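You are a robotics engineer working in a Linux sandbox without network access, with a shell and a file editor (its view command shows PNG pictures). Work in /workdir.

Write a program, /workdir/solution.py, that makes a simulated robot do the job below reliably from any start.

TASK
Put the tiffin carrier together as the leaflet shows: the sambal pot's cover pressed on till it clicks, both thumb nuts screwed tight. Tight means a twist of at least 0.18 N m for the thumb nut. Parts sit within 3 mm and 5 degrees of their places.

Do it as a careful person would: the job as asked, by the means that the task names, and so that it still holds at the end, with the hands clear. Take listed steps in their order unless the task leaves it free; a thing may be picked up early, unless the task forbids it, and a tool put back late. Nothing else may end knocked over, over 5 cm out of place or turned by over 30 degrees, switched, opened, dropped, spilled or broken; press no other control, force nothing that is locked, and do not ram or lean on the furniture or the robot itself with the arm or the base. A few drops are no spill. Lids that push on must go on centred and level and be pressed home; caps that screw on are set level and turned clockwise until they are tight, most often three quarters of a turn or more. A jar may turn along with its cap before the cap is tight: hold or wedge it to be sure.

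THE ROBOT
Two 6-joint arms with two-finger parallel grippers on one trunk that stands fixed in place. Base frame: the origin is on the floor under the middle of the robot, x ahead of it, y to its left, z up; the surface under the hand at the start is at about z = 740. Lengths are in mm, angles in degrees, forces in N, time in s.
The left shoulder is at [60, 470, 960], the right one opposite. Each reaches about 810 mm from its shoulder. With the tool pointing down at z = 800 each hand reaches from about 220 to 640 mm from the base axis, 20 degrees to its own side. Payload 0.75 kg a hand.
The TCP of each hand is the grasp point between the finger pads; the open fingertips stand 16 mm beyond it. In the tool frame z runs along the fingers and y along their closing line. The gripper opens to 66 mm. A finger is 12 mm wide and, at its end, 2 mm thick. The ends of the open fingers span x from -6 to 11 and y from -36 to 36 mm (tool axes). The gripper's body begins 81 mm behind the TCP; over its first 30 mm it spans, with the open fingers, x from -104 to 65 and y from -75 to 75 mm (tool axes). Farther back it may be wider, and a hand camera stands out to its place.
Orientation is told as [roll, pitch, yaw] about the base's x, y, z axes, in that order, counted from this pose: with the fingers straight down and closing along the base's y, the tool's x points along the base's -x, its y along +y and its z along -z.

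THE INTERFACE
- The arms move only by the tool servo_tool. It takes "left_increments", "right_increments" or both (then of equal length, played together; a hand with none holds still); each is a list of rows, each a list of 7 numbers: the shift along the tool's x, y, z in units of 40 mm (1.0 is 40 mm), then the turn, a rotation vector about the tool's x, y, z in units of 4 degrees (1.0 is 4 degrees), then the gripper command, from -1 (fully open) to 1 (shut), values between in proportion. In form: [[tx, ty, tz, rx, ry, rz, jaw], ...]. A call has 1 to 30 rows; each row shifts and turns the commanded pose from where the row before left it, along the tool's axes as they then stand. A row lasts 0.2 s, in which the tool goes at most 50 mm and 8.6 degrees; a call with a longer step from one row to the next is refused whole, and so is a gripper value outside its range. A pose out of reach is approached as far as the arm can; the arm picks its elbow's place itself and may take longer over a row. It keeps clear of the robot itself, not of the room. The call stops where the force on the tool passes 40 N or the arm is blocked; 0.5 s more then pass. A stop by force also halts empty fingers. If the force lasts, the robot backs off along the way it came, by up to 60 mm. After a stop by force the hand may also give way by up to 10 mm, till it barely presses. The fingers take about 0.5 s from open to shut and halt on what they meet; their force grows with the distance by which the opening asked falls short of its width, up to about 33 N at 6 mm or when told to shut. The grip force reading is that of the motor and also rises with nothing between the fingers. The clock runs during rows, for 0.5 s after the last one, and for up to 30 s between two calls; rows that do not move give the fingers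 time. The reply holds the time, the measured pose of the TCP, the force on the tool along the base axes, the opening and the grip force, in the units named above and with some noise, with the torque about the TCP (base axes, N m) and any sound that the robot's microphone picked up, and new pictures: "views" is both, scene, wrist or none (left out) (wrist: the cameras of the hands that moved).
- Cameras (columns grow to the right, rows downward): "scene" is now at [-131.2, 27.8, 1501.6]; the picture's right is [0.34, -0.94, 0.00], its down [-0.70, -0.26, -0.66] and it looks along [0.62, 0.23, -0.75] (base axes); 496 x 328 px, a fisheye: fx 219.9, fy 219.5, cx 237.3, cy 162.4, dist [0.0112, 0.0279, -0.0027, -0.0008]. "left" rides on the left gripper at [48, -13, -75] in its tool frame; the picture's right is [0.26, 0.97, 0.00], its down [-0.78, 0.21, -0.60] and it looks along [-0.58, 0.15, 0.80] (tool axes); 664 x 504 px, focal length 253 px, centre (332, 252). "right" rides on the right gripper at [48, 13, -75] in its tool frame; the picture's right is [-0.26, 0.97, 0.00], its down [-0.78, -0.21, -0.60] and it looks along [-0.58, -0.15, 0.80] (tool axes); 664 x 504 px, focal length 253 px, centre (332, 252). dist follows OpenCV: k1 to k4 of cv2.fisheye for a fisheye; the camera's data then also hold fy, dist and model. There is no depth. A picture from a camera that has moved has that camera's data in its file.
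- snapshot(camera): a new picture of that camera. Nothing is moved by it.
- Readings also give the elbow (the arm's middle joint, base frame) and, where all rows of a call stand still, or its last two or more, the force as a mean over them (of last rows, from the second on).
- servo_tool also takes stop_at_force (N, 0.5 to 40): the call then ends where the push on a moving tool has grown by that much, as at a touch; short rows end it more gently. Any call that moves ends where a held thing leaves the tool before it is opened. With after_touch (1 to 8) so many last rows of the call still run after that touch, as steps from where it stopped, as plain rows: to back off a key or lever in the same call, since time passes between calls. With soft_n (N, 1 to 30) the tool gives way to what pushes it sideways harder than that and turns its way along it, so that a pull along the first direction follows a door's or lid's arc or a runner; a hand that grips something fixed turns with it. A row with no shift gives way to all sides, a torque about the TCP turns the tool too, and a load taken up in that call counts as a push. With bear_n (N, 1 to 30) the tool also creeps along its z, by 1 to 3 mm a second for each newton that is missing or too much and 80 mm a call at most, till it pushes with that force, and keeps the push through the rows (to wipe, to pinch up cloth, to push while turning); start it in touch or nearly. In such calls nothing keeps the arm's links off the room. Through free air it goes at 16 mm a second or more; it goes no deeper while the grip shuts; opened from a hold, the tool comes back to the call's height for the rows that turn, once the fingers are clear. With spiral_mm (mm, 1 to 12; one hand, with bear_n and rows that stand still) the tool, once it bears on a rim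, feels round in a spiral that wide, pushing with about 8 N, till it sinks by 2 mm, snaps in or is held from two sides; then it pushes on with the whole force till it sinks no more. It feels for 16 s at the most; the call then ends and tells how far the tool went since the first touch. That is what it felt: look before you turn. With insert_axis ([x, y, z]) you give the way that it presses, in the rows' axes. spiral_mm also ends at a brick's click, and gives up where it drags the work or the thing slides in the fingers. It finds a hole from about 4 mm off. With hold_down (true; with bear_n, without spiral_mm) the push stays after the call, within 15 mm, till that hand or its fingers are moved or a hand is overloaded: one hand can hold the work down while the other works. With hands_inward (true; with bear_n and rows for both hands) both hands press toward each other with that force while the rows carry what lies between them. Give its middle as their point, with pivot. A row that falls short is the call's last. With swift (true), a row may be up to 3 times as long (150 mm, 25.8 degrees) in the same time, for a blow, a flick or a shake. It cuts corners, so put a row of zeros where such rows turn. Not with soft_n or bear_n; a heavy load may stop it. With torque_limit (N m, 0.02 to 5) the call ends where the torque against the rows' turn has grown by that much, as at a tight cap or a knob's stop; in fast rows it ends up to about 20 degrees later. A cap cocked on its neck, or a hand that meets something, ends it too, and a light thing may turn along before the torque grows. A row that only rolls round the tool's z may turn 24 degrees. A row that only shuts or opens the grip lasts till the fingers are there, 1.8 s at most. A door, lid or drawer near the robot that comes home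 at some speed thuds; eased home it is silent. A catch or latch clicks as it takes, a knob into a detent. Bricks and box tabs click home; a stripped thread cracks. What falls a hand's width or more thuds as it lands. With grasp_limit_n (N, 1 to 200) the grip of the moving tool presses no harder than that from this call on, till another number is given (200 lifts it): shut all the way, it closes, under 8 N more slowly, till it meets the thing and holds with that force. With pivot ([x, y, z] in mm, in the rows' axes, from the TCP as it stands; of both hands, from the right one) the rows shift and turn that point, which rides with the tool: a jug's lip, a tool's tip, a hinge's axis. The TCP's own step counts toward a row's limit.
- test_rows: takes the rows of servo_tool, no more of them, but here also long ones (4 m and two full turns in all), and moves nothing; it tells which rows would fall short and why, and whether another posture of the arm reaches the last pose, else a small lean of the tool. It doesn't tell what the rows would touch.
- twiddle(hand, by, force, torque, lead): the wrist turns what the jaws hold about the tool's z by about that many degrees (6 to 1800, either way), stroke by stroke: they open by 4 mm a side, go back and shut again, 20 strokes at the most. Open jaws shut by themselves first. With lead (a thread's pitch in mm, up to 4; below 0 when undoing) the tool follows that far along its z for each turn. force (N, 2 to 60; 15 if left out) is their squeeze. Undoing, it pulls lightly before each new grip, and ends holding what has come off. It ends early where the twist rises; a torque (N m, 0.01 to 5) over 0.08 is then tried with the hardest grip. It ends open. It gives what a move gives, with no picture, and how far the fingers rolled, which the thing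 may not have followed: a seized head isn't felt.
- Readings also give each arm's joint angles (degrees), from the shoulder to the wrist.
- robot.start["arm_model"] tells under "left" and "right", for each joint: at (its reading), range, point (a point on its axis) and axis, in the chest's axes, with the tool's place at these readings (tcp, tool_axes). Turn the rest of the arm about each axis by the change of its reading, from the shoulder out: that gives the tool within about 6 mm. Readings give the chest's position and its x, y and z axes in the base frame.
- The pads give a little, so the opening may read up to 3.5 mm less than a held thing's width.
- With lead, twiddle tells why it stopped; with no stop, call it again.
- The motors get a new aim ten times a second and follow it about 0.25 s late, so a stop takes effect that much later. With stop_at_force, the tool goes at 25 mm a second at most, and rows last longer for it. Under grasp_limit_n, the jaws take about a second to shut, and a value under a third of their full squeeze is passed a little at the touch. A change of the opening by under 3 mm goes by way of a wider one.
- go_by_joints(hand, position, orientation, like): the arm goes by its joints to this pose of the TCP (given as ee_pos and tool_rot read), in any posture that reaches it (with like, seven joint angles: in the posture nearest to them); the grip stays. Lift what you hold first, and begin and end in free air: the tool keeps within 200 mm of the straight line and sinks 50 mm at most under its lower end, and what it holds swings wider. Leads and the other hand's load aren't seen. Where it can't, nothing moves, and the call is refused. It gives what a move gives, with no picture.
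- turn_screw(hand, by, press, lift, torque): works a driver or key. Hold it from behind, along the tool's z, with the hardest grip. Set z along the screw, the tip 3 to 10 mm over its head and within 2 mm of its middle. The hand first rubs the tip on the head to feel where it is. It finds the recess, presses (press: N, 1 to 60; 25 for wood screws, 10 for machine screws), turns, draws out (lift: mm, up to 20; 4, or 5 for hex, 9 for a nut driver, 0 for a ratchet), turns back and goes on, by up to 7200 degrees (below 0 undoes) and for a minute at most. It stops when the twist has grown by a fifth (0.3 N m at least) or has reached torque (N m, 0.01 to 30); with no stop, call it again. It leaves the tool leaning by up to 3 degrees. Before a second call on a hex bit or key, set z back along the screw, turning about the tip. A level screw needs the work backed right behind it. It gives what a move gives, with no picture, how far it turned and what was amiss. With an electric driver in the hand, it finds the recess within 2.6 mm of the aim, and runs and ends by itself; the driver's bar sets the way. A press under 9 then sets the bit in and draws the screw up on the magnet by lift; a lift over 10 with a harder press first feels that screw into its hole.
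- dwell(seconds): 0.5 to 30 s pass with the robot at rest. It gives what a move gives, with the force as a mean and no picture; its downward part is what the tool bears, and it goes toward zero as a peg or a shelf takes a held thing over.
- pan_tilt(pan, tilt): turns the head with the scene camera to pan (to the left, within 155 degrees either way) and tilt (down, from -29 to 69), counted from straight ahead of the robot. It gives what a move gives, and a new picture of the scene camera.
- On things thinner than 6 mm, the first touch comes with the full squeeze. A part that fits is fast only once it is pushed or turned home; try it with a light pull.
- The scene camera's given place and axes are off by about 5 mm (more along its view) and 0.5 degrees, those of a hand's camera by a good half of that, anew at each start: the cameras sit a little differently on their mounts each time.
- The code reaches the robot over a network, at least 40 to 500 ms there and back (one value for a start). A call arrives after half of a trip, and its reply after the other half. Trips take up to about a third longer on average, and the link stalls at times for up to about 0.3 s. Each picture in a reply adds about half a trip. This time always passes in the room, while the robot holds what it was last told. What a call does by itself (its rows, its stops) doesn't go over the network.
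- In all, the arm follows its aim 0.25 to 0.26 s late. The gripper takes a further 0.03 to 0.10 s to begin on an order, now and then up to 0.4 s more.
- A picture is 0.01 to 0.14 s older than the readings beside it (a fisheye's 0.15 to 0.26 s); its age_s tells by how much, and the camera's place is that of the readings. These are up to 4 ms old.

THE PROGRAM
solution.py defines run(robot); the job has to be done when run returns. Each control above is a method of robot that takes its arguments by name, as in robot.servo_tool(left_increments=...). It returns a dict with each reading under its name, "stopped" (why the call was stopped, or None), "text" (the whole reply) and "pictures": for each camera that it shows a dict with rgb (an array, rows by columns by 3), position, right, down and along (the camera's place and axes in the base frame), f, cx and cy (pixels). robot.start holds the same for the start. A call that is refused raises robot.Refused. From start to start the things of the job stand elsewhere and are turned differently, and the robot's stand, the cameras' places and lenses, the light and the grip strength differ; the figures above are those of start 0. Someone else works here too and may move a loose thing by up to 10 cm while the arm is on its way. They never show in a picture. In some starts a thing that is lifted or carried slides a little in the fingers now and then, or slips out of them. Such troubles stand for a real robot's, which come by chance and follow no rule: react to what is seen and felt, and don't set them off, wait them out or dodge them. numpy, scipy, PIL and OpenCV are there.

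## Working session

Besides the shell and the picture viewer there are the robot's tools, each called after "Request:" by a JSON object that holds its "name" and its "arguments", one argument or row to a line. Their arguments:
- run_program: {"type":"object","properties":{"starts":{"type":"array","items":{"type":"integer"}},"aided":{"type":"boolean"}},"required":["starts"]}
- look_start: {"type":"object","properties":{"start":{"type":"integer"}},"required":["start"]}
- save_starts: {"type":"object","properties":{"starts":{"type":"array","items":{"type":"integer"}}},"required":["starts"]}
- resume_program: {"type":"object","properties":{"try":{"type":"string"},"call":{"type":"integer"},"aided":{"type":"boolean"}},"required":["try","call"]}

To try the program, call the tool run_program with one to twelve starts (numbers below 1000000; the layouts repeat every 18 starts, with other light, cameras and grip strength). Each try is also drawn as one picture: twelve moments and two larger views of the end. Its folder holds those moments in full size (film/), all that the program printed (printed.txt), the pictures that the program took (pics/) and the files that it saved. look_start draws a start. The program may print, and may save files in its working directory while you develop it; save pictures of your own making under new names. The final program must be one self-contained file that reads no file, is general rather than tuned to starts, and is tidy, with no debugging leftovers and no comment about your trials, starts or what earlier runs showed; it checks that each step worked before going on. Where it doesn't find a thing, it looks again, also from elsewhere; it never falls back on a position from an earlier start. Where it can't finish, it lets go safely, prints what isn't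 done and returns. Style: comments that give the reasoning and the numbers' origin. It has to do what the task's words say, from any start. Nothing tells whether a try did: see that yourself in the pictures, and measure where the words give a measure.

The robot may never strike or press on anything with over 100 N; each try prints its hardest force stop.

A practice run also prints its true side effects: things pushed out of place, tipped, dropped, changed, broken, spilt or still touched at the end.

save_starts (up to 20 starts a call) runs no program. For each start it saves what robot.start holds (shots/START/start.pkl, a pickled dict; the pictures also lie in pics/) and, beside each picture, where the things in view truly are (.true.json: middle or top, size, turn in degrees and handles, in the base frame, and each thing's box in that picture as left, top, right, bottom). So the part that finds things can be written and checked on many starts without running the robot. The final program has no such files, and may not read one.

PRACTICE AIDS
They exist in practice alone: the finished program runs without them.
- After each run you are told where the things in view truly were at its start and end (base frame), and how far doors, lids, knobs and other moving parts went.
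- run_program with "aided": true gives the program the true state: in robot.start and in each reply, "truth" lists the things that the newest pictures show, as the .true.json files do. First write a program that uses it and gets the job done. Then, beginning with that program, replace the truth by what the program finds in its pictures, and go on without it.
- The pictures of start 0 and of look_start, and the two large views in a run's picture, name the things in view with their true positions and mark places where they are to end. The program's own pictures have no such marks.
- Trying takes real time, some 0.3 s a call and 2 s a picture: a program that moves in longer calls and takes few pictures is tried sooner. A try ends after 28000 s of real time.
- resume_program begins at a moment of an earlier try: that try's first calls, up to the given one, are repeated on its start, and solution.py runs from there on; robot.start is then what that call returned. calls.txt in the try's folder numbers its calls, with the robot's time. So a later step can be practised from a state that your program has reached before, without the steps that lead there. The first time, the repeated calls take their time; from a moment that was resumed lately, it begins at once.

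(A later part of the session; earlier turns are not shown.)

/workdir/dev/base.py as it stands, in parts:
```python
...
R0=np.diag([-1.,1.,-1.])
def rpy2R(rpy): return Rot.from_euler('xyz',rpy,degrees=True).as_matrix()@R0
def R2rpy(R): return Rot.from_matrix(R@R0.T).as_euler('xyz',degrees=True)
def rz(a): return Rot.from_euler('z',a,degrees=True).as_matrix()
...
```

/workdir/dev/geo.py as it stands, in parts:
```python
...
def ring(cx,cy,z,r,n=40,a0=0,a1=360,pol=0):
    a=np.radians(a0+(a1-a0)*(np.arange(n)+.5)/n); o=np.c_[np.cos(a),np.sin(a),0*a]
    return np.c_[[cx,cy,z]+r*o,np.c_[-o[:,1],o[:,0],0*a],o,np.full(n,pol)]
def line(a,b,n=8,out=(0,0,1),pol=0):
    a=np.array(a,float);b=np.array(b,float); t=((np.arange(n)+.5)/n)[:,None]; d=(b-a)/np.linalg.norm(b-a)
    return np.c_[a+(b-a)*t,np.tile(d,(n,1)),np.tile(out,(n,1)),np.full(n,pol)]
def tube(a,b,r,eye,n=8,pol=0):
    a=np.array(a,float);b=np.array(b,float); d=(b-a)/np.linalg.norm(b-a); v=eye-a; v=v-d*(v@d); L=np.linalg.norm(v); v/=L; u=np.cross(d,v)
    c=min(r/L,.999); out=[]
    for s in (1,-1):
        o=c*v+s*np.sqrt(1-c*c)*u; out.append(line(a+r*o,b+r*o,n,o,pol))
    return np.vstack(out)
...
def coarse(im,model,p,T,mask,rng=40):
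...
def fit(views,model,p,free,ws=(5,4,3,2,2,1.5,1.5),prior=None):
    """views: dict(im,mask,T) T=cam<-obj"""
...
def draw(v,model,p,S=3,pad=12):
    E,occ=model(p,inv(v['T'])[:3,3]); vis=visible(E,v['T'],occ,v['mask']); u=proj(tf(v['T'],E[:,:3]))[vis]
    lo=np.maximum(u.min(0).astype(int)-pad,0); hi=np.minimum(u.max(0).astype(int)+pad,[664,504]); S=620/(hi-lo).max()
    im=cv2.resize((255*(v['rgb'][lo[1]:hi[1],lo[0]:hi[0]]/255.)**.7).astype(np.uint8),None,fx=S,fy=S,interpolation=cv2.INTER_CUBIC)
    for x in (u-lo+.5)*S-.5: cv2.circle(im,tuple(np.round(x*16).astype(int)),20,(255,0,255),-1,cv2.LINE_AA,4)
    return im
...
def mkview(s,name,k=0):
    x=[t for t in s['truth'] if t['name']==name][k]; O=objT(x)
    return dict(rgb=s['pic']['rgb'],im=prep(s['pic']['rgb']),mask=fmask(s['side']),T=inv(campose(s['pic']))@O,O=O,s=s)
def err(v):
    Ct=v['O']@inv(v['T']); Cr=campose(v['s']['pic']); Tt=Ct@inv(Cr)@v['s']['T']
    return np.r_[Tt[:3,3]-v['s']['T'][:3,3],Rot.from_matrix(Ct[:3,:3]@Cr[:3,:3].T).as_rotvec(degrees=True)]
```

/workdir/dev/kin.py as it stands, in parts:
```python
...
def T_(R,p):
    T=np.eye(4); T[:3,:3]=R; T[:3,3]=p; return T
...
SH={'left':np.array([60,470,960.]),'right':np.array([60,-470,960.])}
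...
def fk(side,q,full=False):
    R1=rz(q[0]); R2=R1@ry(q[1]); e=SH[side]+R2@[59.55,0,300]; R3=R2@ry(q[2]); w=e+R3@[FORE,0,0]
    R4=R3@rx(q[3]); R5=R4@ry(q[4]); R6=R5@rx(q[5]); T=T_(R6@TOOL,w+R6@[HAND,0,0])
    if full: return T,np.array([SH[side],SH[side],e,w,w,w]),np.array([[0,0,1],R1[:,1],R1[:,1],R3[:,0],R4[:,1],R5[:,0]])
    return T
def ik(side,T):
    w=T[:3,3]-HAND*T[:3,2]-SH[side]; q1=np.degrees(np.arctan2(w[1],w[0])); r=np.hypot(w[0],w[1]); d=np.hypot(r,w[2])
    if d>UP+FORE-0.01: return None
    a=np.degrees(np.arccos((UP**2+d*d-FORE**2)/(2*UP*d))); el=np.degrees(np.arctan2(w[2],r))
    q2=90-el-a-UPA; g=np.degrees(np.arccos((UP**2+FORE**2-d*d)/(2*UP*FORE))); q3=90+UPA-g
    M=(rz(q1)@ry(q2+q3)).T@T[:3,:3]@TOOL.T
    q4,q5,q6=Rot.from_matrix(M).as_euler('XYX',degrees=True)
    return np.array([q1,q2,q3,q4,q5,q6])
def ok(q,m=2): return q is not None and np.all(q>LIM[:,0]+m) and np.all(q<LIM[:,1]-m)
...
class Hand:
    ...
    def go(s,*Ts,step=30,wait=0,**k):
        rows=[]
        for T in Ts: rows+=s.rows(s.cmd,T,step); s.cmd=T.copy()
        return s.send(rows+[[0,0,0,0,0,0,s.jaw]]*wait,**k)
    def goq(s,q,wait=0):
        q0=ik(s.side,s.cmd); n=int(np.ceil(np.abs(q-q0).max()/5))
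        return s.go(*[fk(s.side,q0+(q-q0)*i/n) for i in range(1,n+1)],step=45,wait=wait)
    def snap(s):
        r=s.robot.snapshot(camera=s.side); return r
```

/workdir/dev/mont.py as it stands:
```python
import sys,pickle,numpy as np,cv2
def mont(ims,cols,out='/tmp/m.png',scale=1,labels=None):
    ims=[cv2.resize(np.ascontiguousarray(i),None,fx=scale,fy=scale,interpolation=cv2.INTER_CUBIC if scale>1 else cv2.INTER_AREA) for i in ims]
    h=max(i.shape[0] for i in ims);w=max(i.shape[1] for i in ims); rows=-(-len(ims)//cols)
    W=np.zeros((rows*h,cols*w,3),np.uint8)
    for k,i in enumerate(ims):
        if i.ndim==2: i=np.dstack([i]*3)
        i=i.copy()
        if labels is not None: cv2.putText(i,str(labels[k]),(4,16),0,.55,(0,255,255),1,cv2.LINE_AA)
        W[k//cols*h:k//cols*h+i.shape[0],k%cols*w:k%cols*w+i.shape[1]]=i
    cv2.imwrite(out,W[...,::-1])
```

View /tmp/m.png

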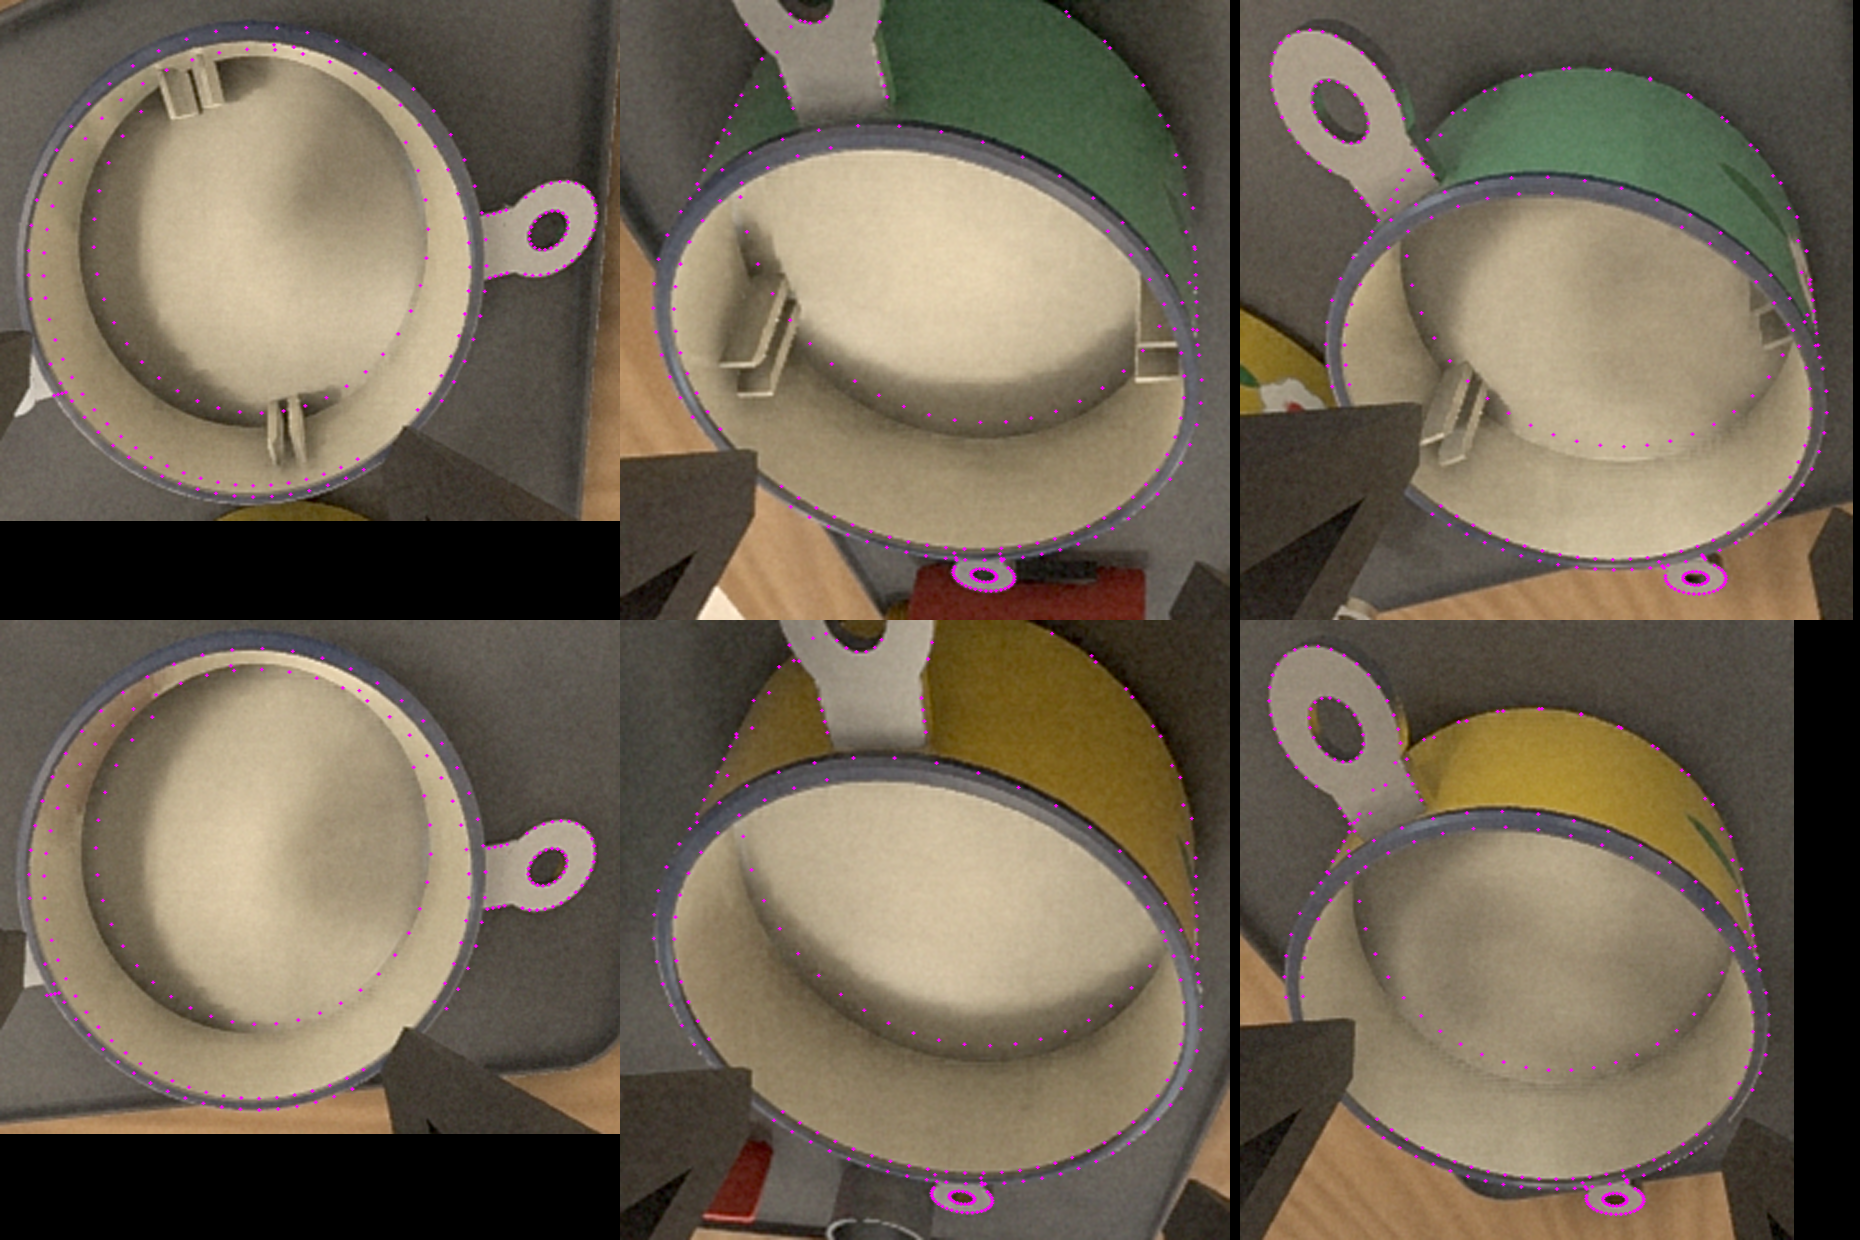

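```bash
cd /workdir; cat >> dev/geo.py <<'E'
def torus(rc,zc,a,b,eye,n=60,side=1,pol=0):
    """silhouette of a ring with elliptic section (a radial, b vertical); side=+1 outer, -1 inner"""
    E=ring(0,0,zc,rc,n,pol=pol); v=eye-E[:,:3]; vr=(v*E[:,6:9]).sum(1); vz=v[:,2]
    nr,nz=side*vz,-side*vr; k=np.sqrt((a*nr)**2+(b*nz)**2)
    E[:,:3]+=E[:,6:9]*(a*a*nr/k)[:,None]; E[:,2]+=b*b*nz/k
    return E
E
cat > /tmp/t.py <<'E'
import sys; sys.path.insert(0,'/workdir/dev')
from geo import *
S=pickle.load(open('runs/004_start4/log.pkl','rb'))['shots']
def tier(p,eye):
    E=[torus(p['rc'],49.5,p['a'],p['b'],eye,80,-1,-1),torus(p['rc'],49.5,p['a'],p['b'],eye,80,1),ring(0,0,p['zf'],p['rf'],40),ring(0,0,p['zb'],p['rb'],40),tube([0,0,10],[0,0,42],p['rb'],eye)]
    for s in (1,-1):
        E+=[ring(s*p['ex'],0,p['ez'],p['er'],24,*((-125,125) if s>0 else (55,305)),pol=-1),ring(s*p['ex'],0,p['ez'],p['eh'],20,pol=1)]
        for t in (1,-1): E.append(line([s*56,t*p['ew'],p['ez']],[s*61,t*p['ew'],p['ez']],4,(0,t,0),-1))
    return np.vstack(E),([(0,0,p['rc'],p['zb']+1,47)],[(0,0,49.5,p['rc']-1,p['rc']+1),(0,0,p['zf']-.5,0,53)],[])
p=dict(rc=53.5,a=1.5,b=1.5,zf=6,rf=52.5,zb=4,rb=54.5,ex=69,ez=46,er=9.5,eh=4,ew=7)
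V=[mkview(S[i],S[i]['name']) for i in range(6)]
for v in V: v['T']=coarse(v['im'],tier,p,v['T'],v['mask'])
p=fit(V,tier,p,['rc','a','b','zf','rf','zb','rb','ez','er','eh','ew'],ws=(5,4,3,3,3,2,2,1.5,1.5))
for v in V: print(err(v))
pickle.dump([v['T'] for v in V],open('/tmp/Vt.pkl','wb'))
mont([draw(v,tier,p) for v in V],3)
E
time python3 /tmp/t.py
```

```text
rms 0.2412250724124669 rc=53.66(0.02) a=1.54(0.01) b=2.09(0.04) zf=7.29(0.11) rf=52.23(0.05) zb=5.30(0.19) rb=54.53(0.04) ez=46.96(0.04) er=9.58(0.02) eh=3.97(0.02) ew=6.88(0.03)
[ 0.12  2.91 -3.27 -2.82  2.1   2.84]
[ 7.49 -3.53  2.89 -3.57  0.64  3.04]
[-5.73 10.05 -5.71 -1.24  2.8   3.7 ]
[ 0.88  3.03 -2.95 -3.48  1.87  2.13]
[ 7.56 -1.3   3.44 -4.02  0.64  2.36]
[-4.89  8.29 -7.05 -2.34  2.74  3.11]
real	0m26.250s
user	0m31.677s
sys	0m0.268s
```

View /tmp/m.png

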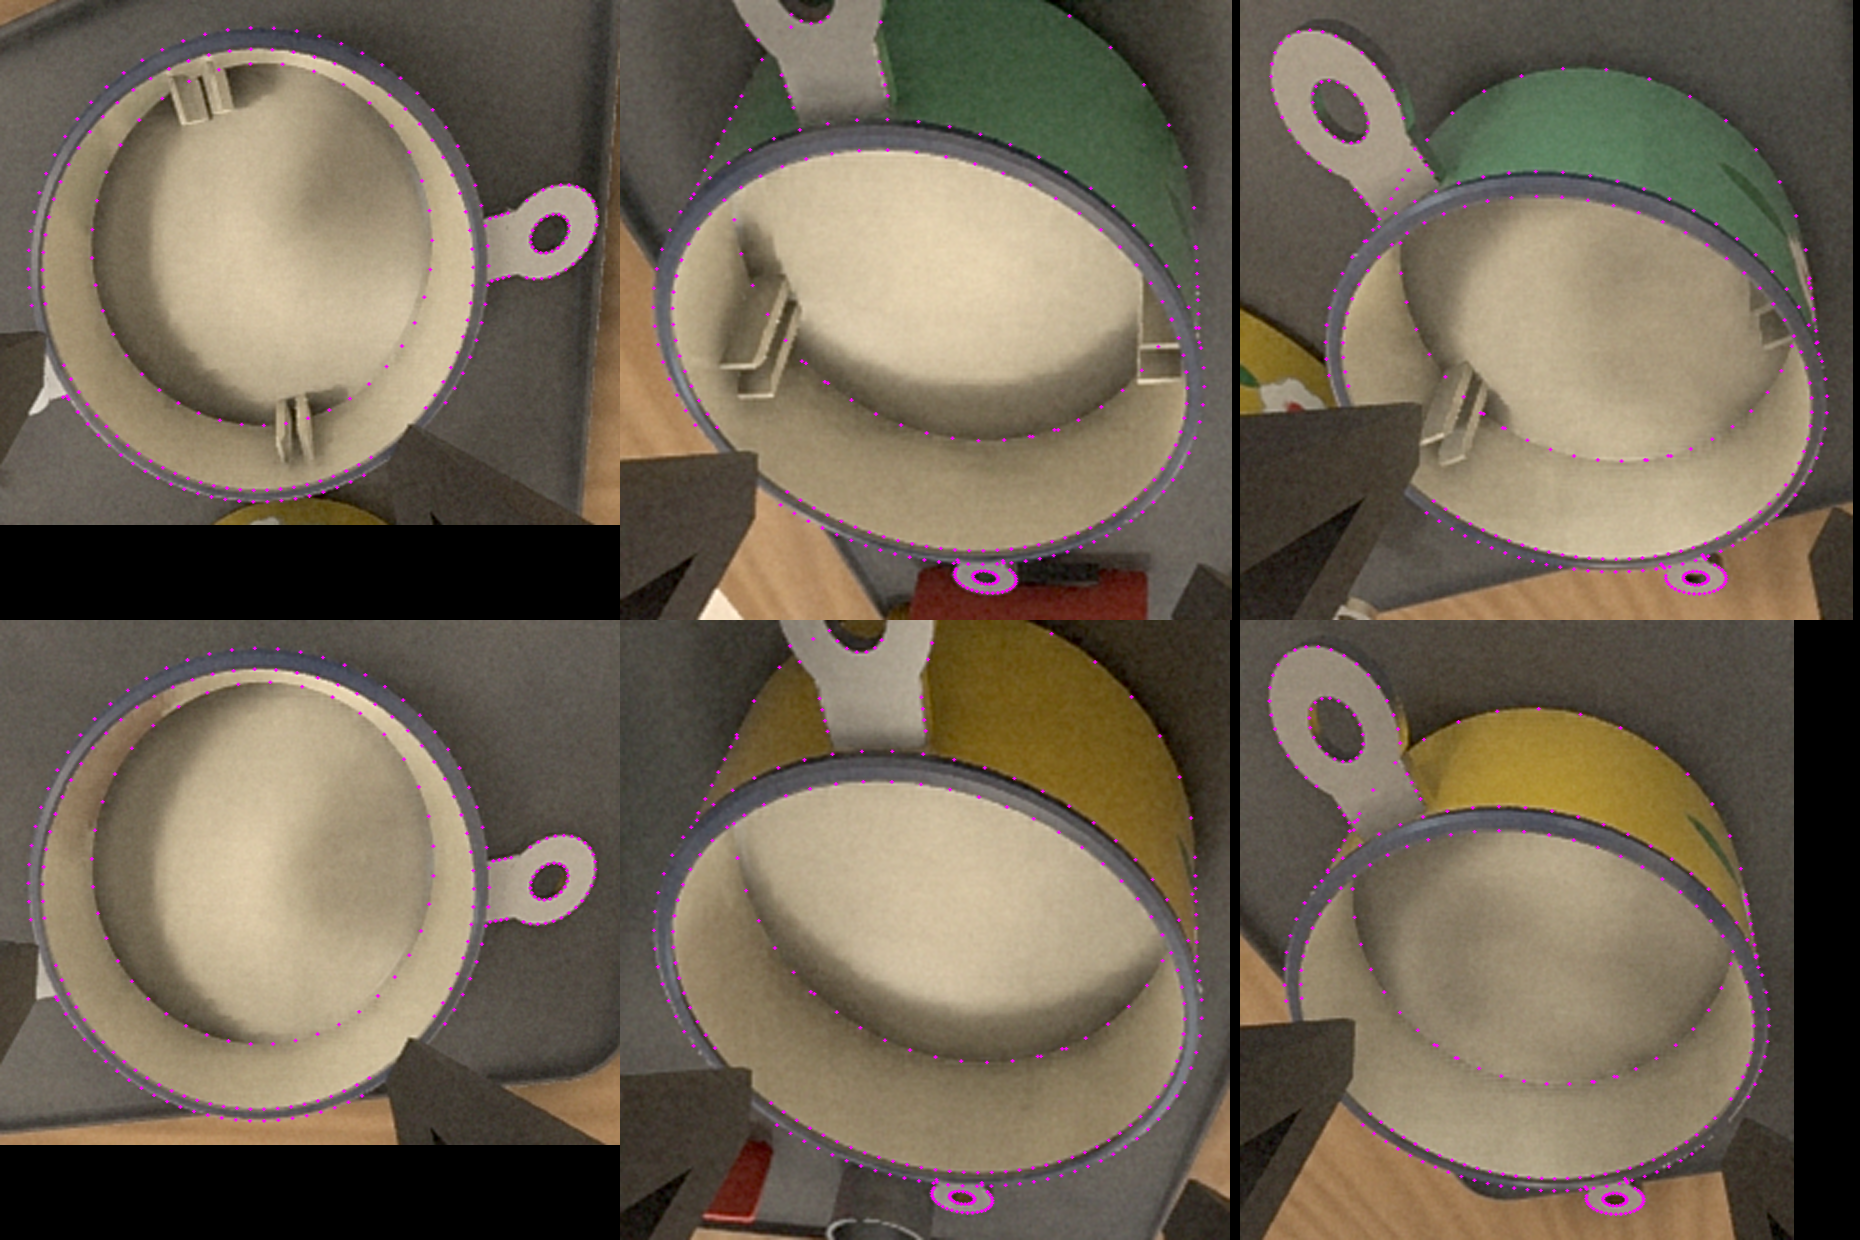

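```bash
cd /workdir; cat >> dev/geo.py <<'E'
def band(r,zn,zf,eye,n=60,pol=0,c=(0,0)):
    """ring whose height is zn on the side facing the eye and zf on the far side"""
    E=ring(c[0],c[1],0,r,n,pol=pol); near=((eye-E[:,:3])*E[:,6:9]).sum(1)>0; E[:,2]=np.where(near,zn,zf); return E
E
cat > /tmp/t.py <<'E'
import sys; sys.path.insert(0,'/workdir/dev')
from geo import *
S=pickle.load(open('runs/004_start4/log.pkl','rb'))['shots']
def tier(p,eye):
    E=[band(p['ri'],51,p['zi'],eye,80,-1),band(p['ro'],p['zo'],51,eye,80),ring(0,0,p['zf'],p['rf'],40),ring(0,0,p['zb'],p['rb'],40),tube([0,0,10],[0,0,42],p['rb'],eye)]
    for s in (1,-1):
        E+=[ring(s*p['ex'],0,p['ez'],p['er'],24,*((-125,125) if s>0 else (55,305)),pol=-1),ring(s*p['ex'],0,p['ez'],p['eh'],20,pol=1)]
        for t in (1,-1): E.append(line([s*56,t*p['ew'],p['ez']],[s*61,t*p['ew'],p['ez']],4,(0,t,0),-1))
    return np.vstack(E),([(0,0,53.5,p['zb']+1,47)],[(0,0,49.5,53.5-.5,53.5+.5),(0,0,p['zf']-.5,0,53)],[])
p=dict(ri=52.4,ro=55,zi=48,zo=48,zf=7,rf=52.5,zb=4,rb=54.5,ex=69,ez=46.5,er=9.5,eh=4,ew=7)
V=[mkview(S[i],S[i]['name']) for i in range(6)]
for v,T in zip(V,pickle.load(open('/tmp/Vt.pkl','rb'))): v['T']=T
p=fit(V,tier,p,['ri','ro','zi','zo','zf','rf','zb','rb','ez','er','eh','ew'],ws=(2,2,2,2,1.5,1.5,1.5))
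for v in V: print(err(v))
def frame(p,eye):
    E=[ring(0,0,p['h'],p['ri'],50),ring(0,0,p['h'],p['ro'],50),ring(0,0,0,p['ro'],40),ring(0,0,p['zf'],p['ri'],40)]
    for s in (1,-1):
        E+=[tube([s*69,0,10],[s*69,0,p['zt']-2],p['rr'],eye,20),tube([s*69,0,p['zt']+1],[s*69,0,167],p['rt'],eye,8),ring(s*69,0,169,p['r2'],12),line([s*p['lx'],-p['lw'],p['lz']],[s*p['lx'],p['lw'],p['lz']],8,(s,0,0))]
        for t in (1,-1): E.append(line([s*56,t*p['lw'],p['lz']],[s*p['lx'],t*p['lw'],p['lz']],8,(0,t,0)))
    return np.vstack(E),([(0,0,(p['ri']+p['ro'])/2,.5,p['h']-.3),(69,0,2.5,3,168),(-69,0,2.5,3,168)],[(0,0,p['zf']-.5,0,53)],[])
p=dict(h=9,ri=52,ro=55,zf=3,zt=157,rr=2.7,rt=3,r2=2.3,lx=80,lw=10,lz=3)
V=[mkview(S[i],S[i]['name']) for i in (8,15,16,17,18)]
for v in V: v['T']=coarse(v['im'],frame,p,v['T'],v['mask'])
p=fit(V,frame,p,['h','ri','ro','zf','rr','rt','r2','lx','lw','lz'],ws=(5,4,3,2,2,1.5,1.5,1))
for v in V: print(err(v))
ims=[draw(v,frame,p) for v in V]
def lid(p,eye):
    E=[ring(0,0,p['z'],p['r'],60,pol=-1),ring(0,0,26,p['kr'],20),ring(0,0,p['kz'],p['kb'],20,pol=1),tube([0,0,p['kz']+1],[0,0,24],p['kb'],eye,4,1)]
    for s in (1,-1):
        E+=[ring(s*69,0,p['ez'],p['er'],24,*((-125,125) if s>0 else (55,305)),pol=-1),ring(s*69,0,p['ez'],p['eh'],20,pol=1)]
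        for t in (1,-1): E.append(line([s*56,t*7,p['ez']],[s*61,t*7,p['ez']],4,(0,t,0),-1))
    return np.vstack(E),([(0,0,p['kb']-.7,p['kz'],25)],[(0,0,25,0,7)],[])
p=dict(z=7,r=55,kr=7.5,kz=10,kb=8,ez=7,er=9.5,eh=4)
V=[mkview(S[i],S[i]['name']) for i in (9,10,11)]
for v in V: v['T']=coarse(v['im'],lid,p,v['T'],v['mask'])
p=fit(V,lid,p,list(p),ws=(5,4,4,3,3,2,2,1.5,1.5,1))
for v in V: print(err(v))
ims+=[draw(v,lid,p) for v in V]
mont(ims,4,scale=.8)
E
time python3 /tmp/t.py
```

```text
rms 0.2162071084922149 ri=52.28(0.03) ro=55.02(0.02) zi=48.69(0.06) zo=48.83(0.08) zf=7.77(0.12) rf=52.22(0.05) zb=5.83(0.18) rb=54.53(0.04) ez=47.41(0.06) er=9.58(0.02) eh=3.97(0.02) ew=6.89(0.03)
[ 0.1   2.97 -2.9  -2.84  2.08  2.82]
[ 7.63 -3.51  3.28 -3.58  0.76  3.07]
[-5.71 10.   -5.29 -1.2   2.79  3.72]
[ 0.84  3.09 -2.59 -3.51  1.85  2.09]
[ 7.55 -1.29  3.86 -4.03  0.64  2.36]
[-4.94  8.27 -6.62 -2.32  2.68  3.11]
rms 0.27546065276036164 h=9.23(0.13) ri=51.92(0.04) ro=55.02(0.05) zf=3.66(0.18) rr=2.90(0.03) rt=2.45(0.09) r2=1.76(0.08) lx=79.76(0.08) lw=10.50(0.05) lz=3.28(0.17)
[-13.76  13.34  25.26   1.27   2.03   6.08]
[-2.88  3.54 -1.04 -0.25 -1.5   1.09]
[ 0.7  -4.07  0.56 -0.22  0.64  1.22]
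[ 6.11  2.1  13.11 -0.12 -0.19  2.01]
[ 4.89 -1.77  2.42 -0.16 -0.16  0.75]
rms 0.11883052705846463 z=9.12(0.11) r=55.12(0.03) kr=7.98(0.04) kz=9.46(0.18) kb=10.06(0.07) ez=10.48(0.12) er=9.58(0.03) eh=3.95(0.02)
[ 3.7  -3.34  0.89  1.08 -0.19  0.87]
[-2.41 -3.78  1.47  0.55  0.45  0.82]
[ 4.56  0.42  2.08  1.1  -0.7   0.77]
real	0m52.372s
user	1m6.051s
sys	0m0.281s
```

View /tmp/m.png

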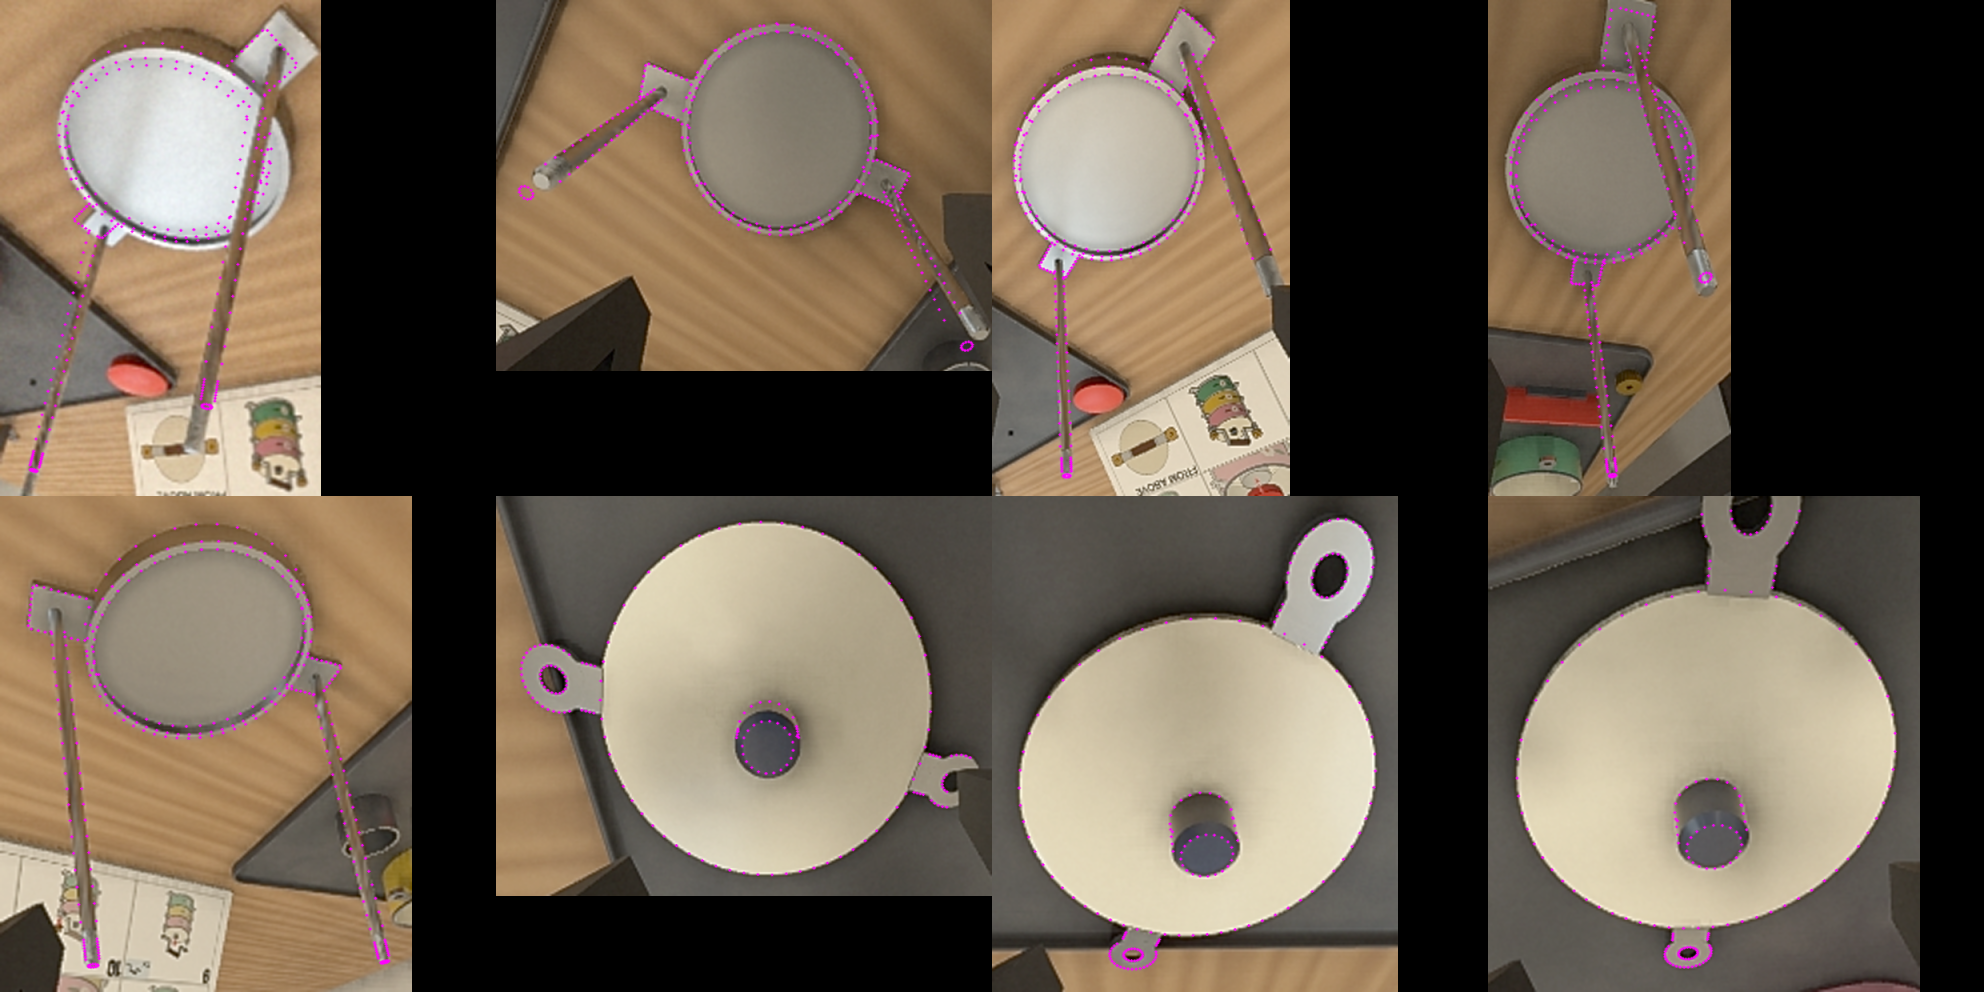

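```bash
cd /workdir; cat > solution.py <<'E'
import sys; sys.path.insert(0,'/workdir/dev')
from kin import *
def run(robot):
    t0=time.time(); rng=np.random.default_rng(1)
    H={s:Hand(robot,s) for s in ['left','right']}
    shots=[]
    def shot(h,name,kind):
        r=h.snap(); shots.append(dict(side=h.side,name=name,kind=kind,pic=r['pictures'][h.side],T=h.T,cmd=h.cmd.copy(),truth=r['truth'],last={k:v for k,v in h.last.items() if k not in('pictures','truth','text')}))
    for s,h in H.items(): h.go(T_(R0,[330,330 if s=='left' else -330,1020]))
    truth={}
    for x in robot.start['truth']: truth.setdefault(x['name'],x)
    fr=np.array(truth['tiffin frame']['centre'][:2])
    def safe(T):
        P=np.array([[0,36,16],[0,-36,16],[-104,0,-90],[65,0,-70],[0,75,-81],[0,-75,-81],[0,0,-200],[-104,0,-130]])@T[:3,:3].T+T[:3,3]
        return P[:,2].min()>815 and P[:,0].max()<620 and np.all((np.linalg.norm(P[:,:2]-fr,axis=1)>130)|(P[:,2]>930))
    plan={'left':['green tiffin tier','yellow tiffin tier','pink tiffin tier'],'right':['pink tiffin tier','tiffin lid']}
    for s,h in H.items():
        for name in plan[s]:
            c=np.array(truth[name]['centre']); az=np.degrees(np.arctan2(*(c-SH[s])[[1,0]])); Ts=[]
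            for k in range(3000):
                yaw=rng.uniform(-110,110); a=rng.uniform(0,2*np.pi); tl=rng.choice([0,15,30])
                R=Rot.from_rotvec(tl*np.array([np.cos(a),np.sin(a),0]),degrees=True).as_matrix()@rz(az+yaw)@R0; ray=R@h.cam[:3,:3]@[0,-.5,1]
                cz=rng.uniform(930,1040); cp=c+ray*(cz-c[2])/ray[2]
                T=T_(R,cp-R@h.cam[:3,3]); q=ik(s,T)
                if ok(q,6) and q[4]>25 and q[2]>-65 and safe(T) and -ray[2]/np.linalg.norm(ray)>.75: Ts.append((yaw,T))
                if len(Ts)==9: break
            Ts.sort(key=lambda x:x[0]*(1 if len(shots)%2 else -1))
            for i,(y,T) in enumerate(Ts):
                q0=ik(s,h.cmd); q=ik(s,T)
                if not all(safe(fk(s,q0+(q-q0)*t)) for t in np.linspace(0,1,10)):
                    qm=(q0+q)/2; qm[1]-=15
                    if not all(safe(fk(s,a+(b-a)*t)) for a,b in ((q0,qm),(qm,q)) for t in np.linspace(0,1,10)): continue
                    h.goq(qm)
                h.goq(q,wait=2); shot(h,name,'rand')
            print(name,len(shots),time.time()-t0)
        # small steps
        name='green tiffin tier' if s=='left' else 'tiffin lid'
        c=np.array(truth[name]['centre']); T=T_(rz(-45 if s=='left' else 45)@R0,c+[0,0,130]); T[:3,3]+=T[:3,:3]@[-25,0,0]
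        U=T.copy(); U[2,3]=1000; h.goq(ik(s,U)); h.go(T)
        for i in range(4): h.go(h.cmd); print('still',h.T[:3,3]-h.cmd[:3,3],R2rpy(h.T[:3,:3]),h.last[s+'_wrist_force'])
        for ax in range(3):
            for d in [1.5]*3+[-1.5]*6+[1.5]*3:
                T=h.cmd.copy(); T[ax,3]+=d; h.go(T); a=h.T[:3,3]; h.go(T); print(ax,d,h.T[:3,3]-h.cmd[:3,3],h.T[:3,3]-a,ik(s,h.T)-ik(s,h.cmd),h.last[s+'_wrist_force'])
                if s=='left': shot(h,name,'step')
        h.go(U); h.goq(ik(s,T_(R0,[330,330 if s=='left' else -330,1020])))
    L,Rr=H['left'],H['right']
    L.goq(ik('left',T_(R0,[330,130,1000])))
    T=T_(rz(90)@rpy2R([0,-70,0]),[330,-40,1050]); print(ik('right',T)); Rr.goq(ik('right',T),wait=2)
    for yaw,jaw in [(0,-1),(0,1),(-45,-1),(-90,-1),(-90,1),(-180,-1)]:
        L.jaw=jaw; L.goq(ik('left',T_(rz(yaw+.01*jaw)@R0,[330,130,1000])),wait=4); shot(Rr,'grip','grip'); shots[-1]['other']=L.T; shot(L,'grip','self')
    print('time',time.time()-t0)
    pickle.dump(dict(shots=shots,log={s:h.log for s,h in H.items()}),open('log.pkl','wb'))
E
```

```text
(no output)
```

Request:
{"name": "run_program", "arguments": {
  "starts": [2,13],
  "aided": true
}}

```text
start 2: the program ran to its end; ended at 334 s after 311 calls; force stops 0; side effects: none; picture: runs/005_start2/film.png
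truly, at the start (base frame, mm): tiffin frame middle [496.0, 44.0, 824.0], turned -92.0 degrees; green tiffin tier middle [391.0, 407.0, 769.0], turned -90.0 degrees; yellow tiffin tier middle [555.0, 368.0, 769.0], turned 167.0 degrees; pink tiffin tier middle [332.0, 46.0, 765.0], turned 120.0 degrees; tier divider middle [394.0, 267.0, 762.0], turned -90.0 degrees; sambal pot middle [341.0, 218.0, 759.0], turned 177.0 degrees; tiffin lid middle [438.0, -351.0, 757.0], turned -179.0 degrees; tiffin handle middle [682.0, -347.0, 766.0], turned -86.0 degrees; sambal pot cover middle [608.0, -338.0, 750.0], turned -127.0 degrees; thumb nut middle [624.0, -39.0, 748.0], turned -26.0 degrees; thumb nut middle [361.0, -207.0, 752.0], turned 92.0 degrees; black tier tray middle [464.0, 347.0, 747.0], turned -90.0 degrees; black lid tray middle [492.0, -275.0, 745.0], turned -89.0 degrees
truly, at the end (base frame, mm): tiffin frame middle [496.0, 44.0, 824.0], turned -92.0 degrees; green tiffin tier middle [391.0, 407.0, 769.0], turned -90.0 degrees; yellow tiffin tier middle [555.0, 368.0, 769.0], turned 167.0 degrees; pink tiffin tier middle [332.0, 46.0, 765.0], turned 120.0 degrees; tier divider middle [394.0, 267.0, 762.0], turned -90.0 degrees; sambal pot middle [341.0, 218.0, 759.0], turned 177.0 degrees; tiffin lid middle [438.0, -351.0, 757.0], turned -179.0 degrees; tiffin handle middle [682.0, -347.0, 766.0], turned -86.0 degrees; sambal pot cover middle [608.0, -338.0, 750.0], turned -127.0 degrees; thumb nut middle [361.0, -207.0, 752.0], turned 92.0 degrees; black tier tray middle [464.0, 347.0, 747.0], turned -90.0 degrees; black lid tray middle [492.0, -275.0, 745.0], turned -89.0 degrees
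7  0.17 -0.29] [1.8, 1.4, -2.5]
0 1.5 [-2.58  1.82 -4.1 ] [0.2 0.  0.1] [ 0.05  0.49  0.12  0.71  0.15 -0.28] [-2.6, -0.4, -2.1]
1 1.5 [-2.38  0.52 -3.7 ] [0.1 0.1 0.2] [-0.13  0.42  0.15  0.71  0.19 -0.46] [-3.6, -1.9, -2.0]
1 1.5 [-2.38  0.52 -3.3 ] [0.4 0.4 0.7] [-0.15  0.33  0.2   0.76  0.14 -0.6 ] [-4.7, -1.8, -1.8]
1 1.5 [-2.28  0.32 -3.  ] [0.2 0.1 0.1] [-0.14  0.28  0.21  0.67  0.13 -0.54] [-3.7, -3.0, -1.0]
1 -1.5 [-2.18  1.92 -2.8 ] [0.  0.1 0.1] [ 0.06  0.37  0.03  0.67  0.22 -0.34] [-3.2, -2.0, -0.6]
1 -1.5 [-1.98  3.42 -2.7 ] [0.1 0.  0. ] [ 0.25  0.47 -0.16  0.66  0.3  -0.16] [-0.3, -0.4, -1.1]
1 -1.5 [-1.98  4.92 -2.6 ] [0. 0. 0.] [ 0.42  0.49 -0.21  0.71  0.25 -0.01] [2.8, 2.0, -0.5]
1 -1.5 [-1.88  4.52 -2.7 ] [ 0.  -0.2  0. ] [ 0.37  0.49 -0.19  0.71  0.23  0.04] [4.5, 2.1, -0.2]
1 -1.5 [-1.18  4.42 -2.7 ] [0. 0. 0.] [ 0.32  0.6  -0.35  0.71  0.29 -0.  ] [2.9, 2.5, -0.5]
1 -1.5 [-0.58  4.02 -2.7 ] [ 0.  -0.6 -0.2] [ 0.25  0.67 -0.47  0.71  0.33 -0.18] [5.2, 1.8, 0.3]
1 1.5 [-0.58  2.52 -2.7 ] [0. 0. 0.] [ 0.05  0.59 -0.34  0.71  0.29 -0.37] [2.4, 0.7, -0.5]
1 1.5 [-0.58  1.02 -2.6 ] [0. 0. 0.] [-0.14  0.5  -0.22  0.71  0.26 -0.57] [-0.6, -1.4, -0.7]
1 1.5 [-0.58 -0.38 -2.5 ] [0. 0. 0.] [-0.32  0.42 -0.11  0.71  0.23 -0.75] [0.2, 0.3, -0.6]
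2 1.5 [-1.08  0.12 -3.8 ] [-0.1  0.   0.1] [-0.26  0.55 -0.05  0.76  0.16 -0.7 ] [-0.1, -0.5, -2.1]
2 1.5 [-1.78  0.12 -5.2 ] [0.  0.1 0.1] [-0.21  0.62  0.16  0.71 -0.01 -0.63] [1.2, -0.2, -2.0]
2 1.5 [-2.58  0.32 -6.2 ] [0.1 0.1 0.2] [-0.12  0.77  0.14  0.66  0.17 -0.52] [-2.6, -1.6, -2.3]
2 -1.5 [-2.08  0.82 -4.4 ] [0.4 0.4 0.2] [-0.08  0.59  0.03  0.66  0.23 -0.48] [1.4, -0.8, -0.4]
2 -1.5 [-1.58  1.02 -2.8 ] [0. 0. 0.] [-0.12  0.44 -0.08  0.76  0.31 -0.56] [2.0, -0.5, -1.0]
2 -1.5 [-0.28  1.42 -1.3 ] [0.  0.1 0. ] [-0.1   0.33 -0.23  0.71  0.21 -0.53] [0.3, -0.6, 0.4]
2 -1.5 [0.22 1.62 0.1 ] [ 0.   0.  -0.1] [-0.08  0.22 -0.36  0.66  0.32 -0.48] [0.6, 0.4, 1.5]
2 -1.5 [0.72 2.22 1.3 ] [ 0.   0.  -0.1] [-0.02  0.09 -0.42  0.66  0.28 -0.43] [0.5, -0.2, 2.0]
2 -1.5 [1.12 2.42 2.2 ] [ 0.1  0.  -0.2] [-0.03  0.03 -0.53  0.71  0.36 -0.57] [-1.0, -0.6, 2.2]
2 1.5 [0.92 2.32 0.6 ] [0. 0. 0.] [-0.02  0.19 -0.43  0.66  0.19 -0.43] [-2.4, -0.4, 1.2]
2 1.5 [ 0.62  2.22 -1.  ] [-0.1  0.   0. ] [-0.04  0.36 -0.34  0.71  0.07 -0.57] [0.9, -0.5, 1.0]
2 1.5 [-0.58  1.82 -2.2 ] [0. 0. 0.] [-0.02  0.43 -0.2   0.66  0.17 -0.52] [1.0, -0.3, -0.7]
[  41.91    6.63   19.65   87.64   44.42 -107.56]
time 372.05054116249084

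start 13: the program ran to its end; ended at 410 s after 304 calls; force stops 0; side effects: none; picture: runs/005_start13/film.png
truly, at the start (base frame, mm): tiffin frame middle [366.0, 72.0, 824.0], turned -3.0 degrees; green tiffin tier middle [377.0, 410.0, 769.0], turned -90.0 degrees; yellow tiffin tier middle [523.0, 410.0, 769.0], turned -90.0 degrees; pink tiffin tier middle [377.0, -123.0, 769.0], turned -179.0 degrees; tier divider middle [380.0, 270.0, 762.0], turned -90.0 degrees; sambal pot middle [277.0, 286.0, 755.0], turned 44.0 degrees; tiffin lid middle [373.0, -303.0, 757.0], turned -11.0 degrees; tiffin handle middle [556.0, -350.0, 769.0], turned 0.0 degrees; sambal pot cover middle [685.0, -228.0, 746.0], turned -19.0 degrees; thumb nut middle [669.0, 321.0, 748.0], turned -122.0 degrees; thumb nut middle [565.0, 87.0, 748.0], turned -31.0 degrees; black lid tray middle [433.0, -207.0, 745.0], turned -89.0 degrees; black tier tray middle [450.0, 350.0, 747.0], turned -90.0 degrees; tiffin leaflet middle [719.0, 70.0, 873.0], turned -90.0 degrees
truly, at the end (base frame, mm): tiffin frame middle [366.0, 72.0, 824.0], turned -3.0 degrees; green tiffin tier middle [377.0, 410.0, 769.0], turned -90.0 degrees; yellow tiffin tier middle [523.0, 410.0, 769.0], turned -90.0 degrees; pink tiffin tier middle [377.0, -123.0, 769.0], turned -179.0 degrees; tier divider middle [380.0, 270.0, 762.0], turned -90.0 degrees; sambal pot middle [277.0, 286.0, 755.0], turned 44.0 degrees; tiffin lid middle [373.0, -303.0, 757.0], turned -11.0 degrees; tiffin handle middle [556.0, -350.0, 769.0], turned 0.0 degrees; thumb nut middle [669.0, 321.0, 748.0], turned -122.0 degrees; black tier tray middle [450.0, 350.0, 747.0], turned -90.0 degrees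; black lid tray middle [433.0, -207.0, 745.0], turned -89.0 degrees; tiffin leaflet middle [719.0, 70.0, 873.0], turned -90.0 degrees
9, 0.6, -1.8]
0 1.5 [-2.78 -0.58 -2.5 ] [0.2 0.1 0.1] [-0.15  0.01  0.55  0.61 -0.2  -0.46] [-3.3, -1.8, -3.2]
1 1.5 [-2.28 -1.78 -1.6 ] [0.3 0.2 0.2] [-0.36 -0.16  0.59  0.64 -0.17 -0.69] [-3.9, -3.5, -1.8]
1 1.5 [-1.28 -2.78 -0.8 ] [0.2 0.2 0.2] [-0.59 -0.29  0.6   0.71 -0.25 -0.85] [-4.9, -3.3, -0.5]
1 1.5 [-1.78 -1.98 -0.3 ] [0.2 0.2 0.1] [-0.41 -0.41  0.68  0.62 -0.32 -0.73] [-5.9, -3.6, 0.1]
1 -1.5 [-1.48 -0.28 -0.1 ] [0.2 0.1 0.1] [-0.21 -0.25  0.4   0.62 -0.2  -0.53] [-4.1, -3.2, -0.5]
1 -1.5 [-1.18  1.42 -0.1 ] [0.3 0.1 0. ] [-0.01 -0.08  0.14  0.62 -0.12 -0.33] [-0.1, 0.3, 0.1]
1 -1.5 [-1.28  2.82 -0.2 ] [-0.1 -0.1 -0.1] [ 0.18  0.03 -0.    0.62 -0.09 -0.24] [1.6, 2.3, 0.7]
1 -1.5 [-0.98  3.82 -0.1 ] [ 0.  -0.1  0.1] [ 0.29  0.14 -0.19  0.62 -0.01 -0.13] [3.1, 2.3, 0.0]
1 -1.5 [-1.08  3.82 -1.6 ] [-0.1 -0.1 -0.1] [ 0.29  0.22  0.04  0.66 -0.4  -0.16] [4.8, 3.6, 0.7]
1 -1.5 [-0.68  3.62 -1.4 ] [-0.1 -0.1 -0.1] [ 0.25  0.29 -0.12  0.63 -0.23 -0.18] [2.8, 2.8, -0.6]
1 1.5 [-0.68  1.92 -1.3 ] [ 0.  -0.1  0.1] [ 0.02  0.15  0.07  0.63 -0.27 -0.3 ] [2.0, 2.4, -1.3]
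1 1.5 [-0.78  0.32 -1.2 ] [0.  0.  0.1] [-0.18  0.    0.27  0.63 -0.32 -0.51] [-1.0, 0.4, -1.3]
1 1.5 [-0.88 -1.18 -1.1 ] [0.  0.1 0.1] [-0.37 -0.14  0.45  0.63 -0.36 -0.7 ] [-3.4, -2.2, -0.6]
2 1.5 [-1.38 -1.48 -2.5 ] [0.1 0.1 0.2] [-0.38  0.08  0.44  0.64 -0.26 -0.71] [-1.3, -2.4, -1.5]
2 1.5 [-1.88 -1.48 -3.5 ] [0.  0.2 0.3] [-0.37  0.23  0.44  0.68 -0.19 -0.82] [-1.8, -1.2, -2.5]
2 1.5 [-1.68 -1.28 -4.6 ] [0.1 0.1 0.2] [-0.32  0.31  0.57  0.6  -0.52 -0.73] [-0.9, -1.2, -3.4]
2 -1.5 [-1.68 -1.38 -2.9 ] [0.1 0.1 0.1] [-0.33  0.14  0.45  0.6  -0.22 -0.74] [0.4, 0.0, -1.6]
2 -1.5 [-0.78 -0.68 -1.  ] [0.  0.  0.1] [-0.34  0.03  0.18  0.67 -0.04 -0.68] [0.8, -0.1, -0.6]
2 -1.5 [-0.38 -0.38  0.6 ] [0.1 0.  0.1] [-0.31 -0.17  0.12  0.62  0.   -0.73] [-1.5, -0.5, 1.0]
2 -1.5 [0.62 0.32 2.  ] [-0.1  0.  -0.1] [-0.28 -0.29 -0.02  0.61 -0.06 -0.6 ] [-0.5, -0.4, 1.2]
2 -1.5 [1.02 0.62 3.3 ] [-0.1  0.  -0.1] [-0.3  -0.44 -0.08  0.68 -0.04 -0.65] [1.3, 0.1, 2.0]
2 -1.5 [1.52 1.02 4.6 ] [-0.1  0.  -0.2] [-0.24 -0.54 -0.22  0.6   0.08 -0.56] [0.3, -0.2, 2.6]
2 1.5 [1.32 1.02 2.5 ] [-0.1  0.  -0.1] [-0.23 -0.36 -0.02  0.6  -0.3  -0.54] [-0.9, -0.5, 1.8]
2 1.5 [0.62 0.62 0.7 ] [0. 0. 0.] [-0.24 -0.14  0.05  0.61 -0.28 -0.56] [0.3, -1.0, 0.3]
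2 1.5 [-0.48  0.12 -0.7 ] [0. 0. 0.] [-0.23 -0.02  0.19  0.63 -0.22 -0.56] [-1.5, -0.4, -0.8]
[  41.91    6.63   19.65   87.64   44.42 -107.56]
time 405.5560727119446
```

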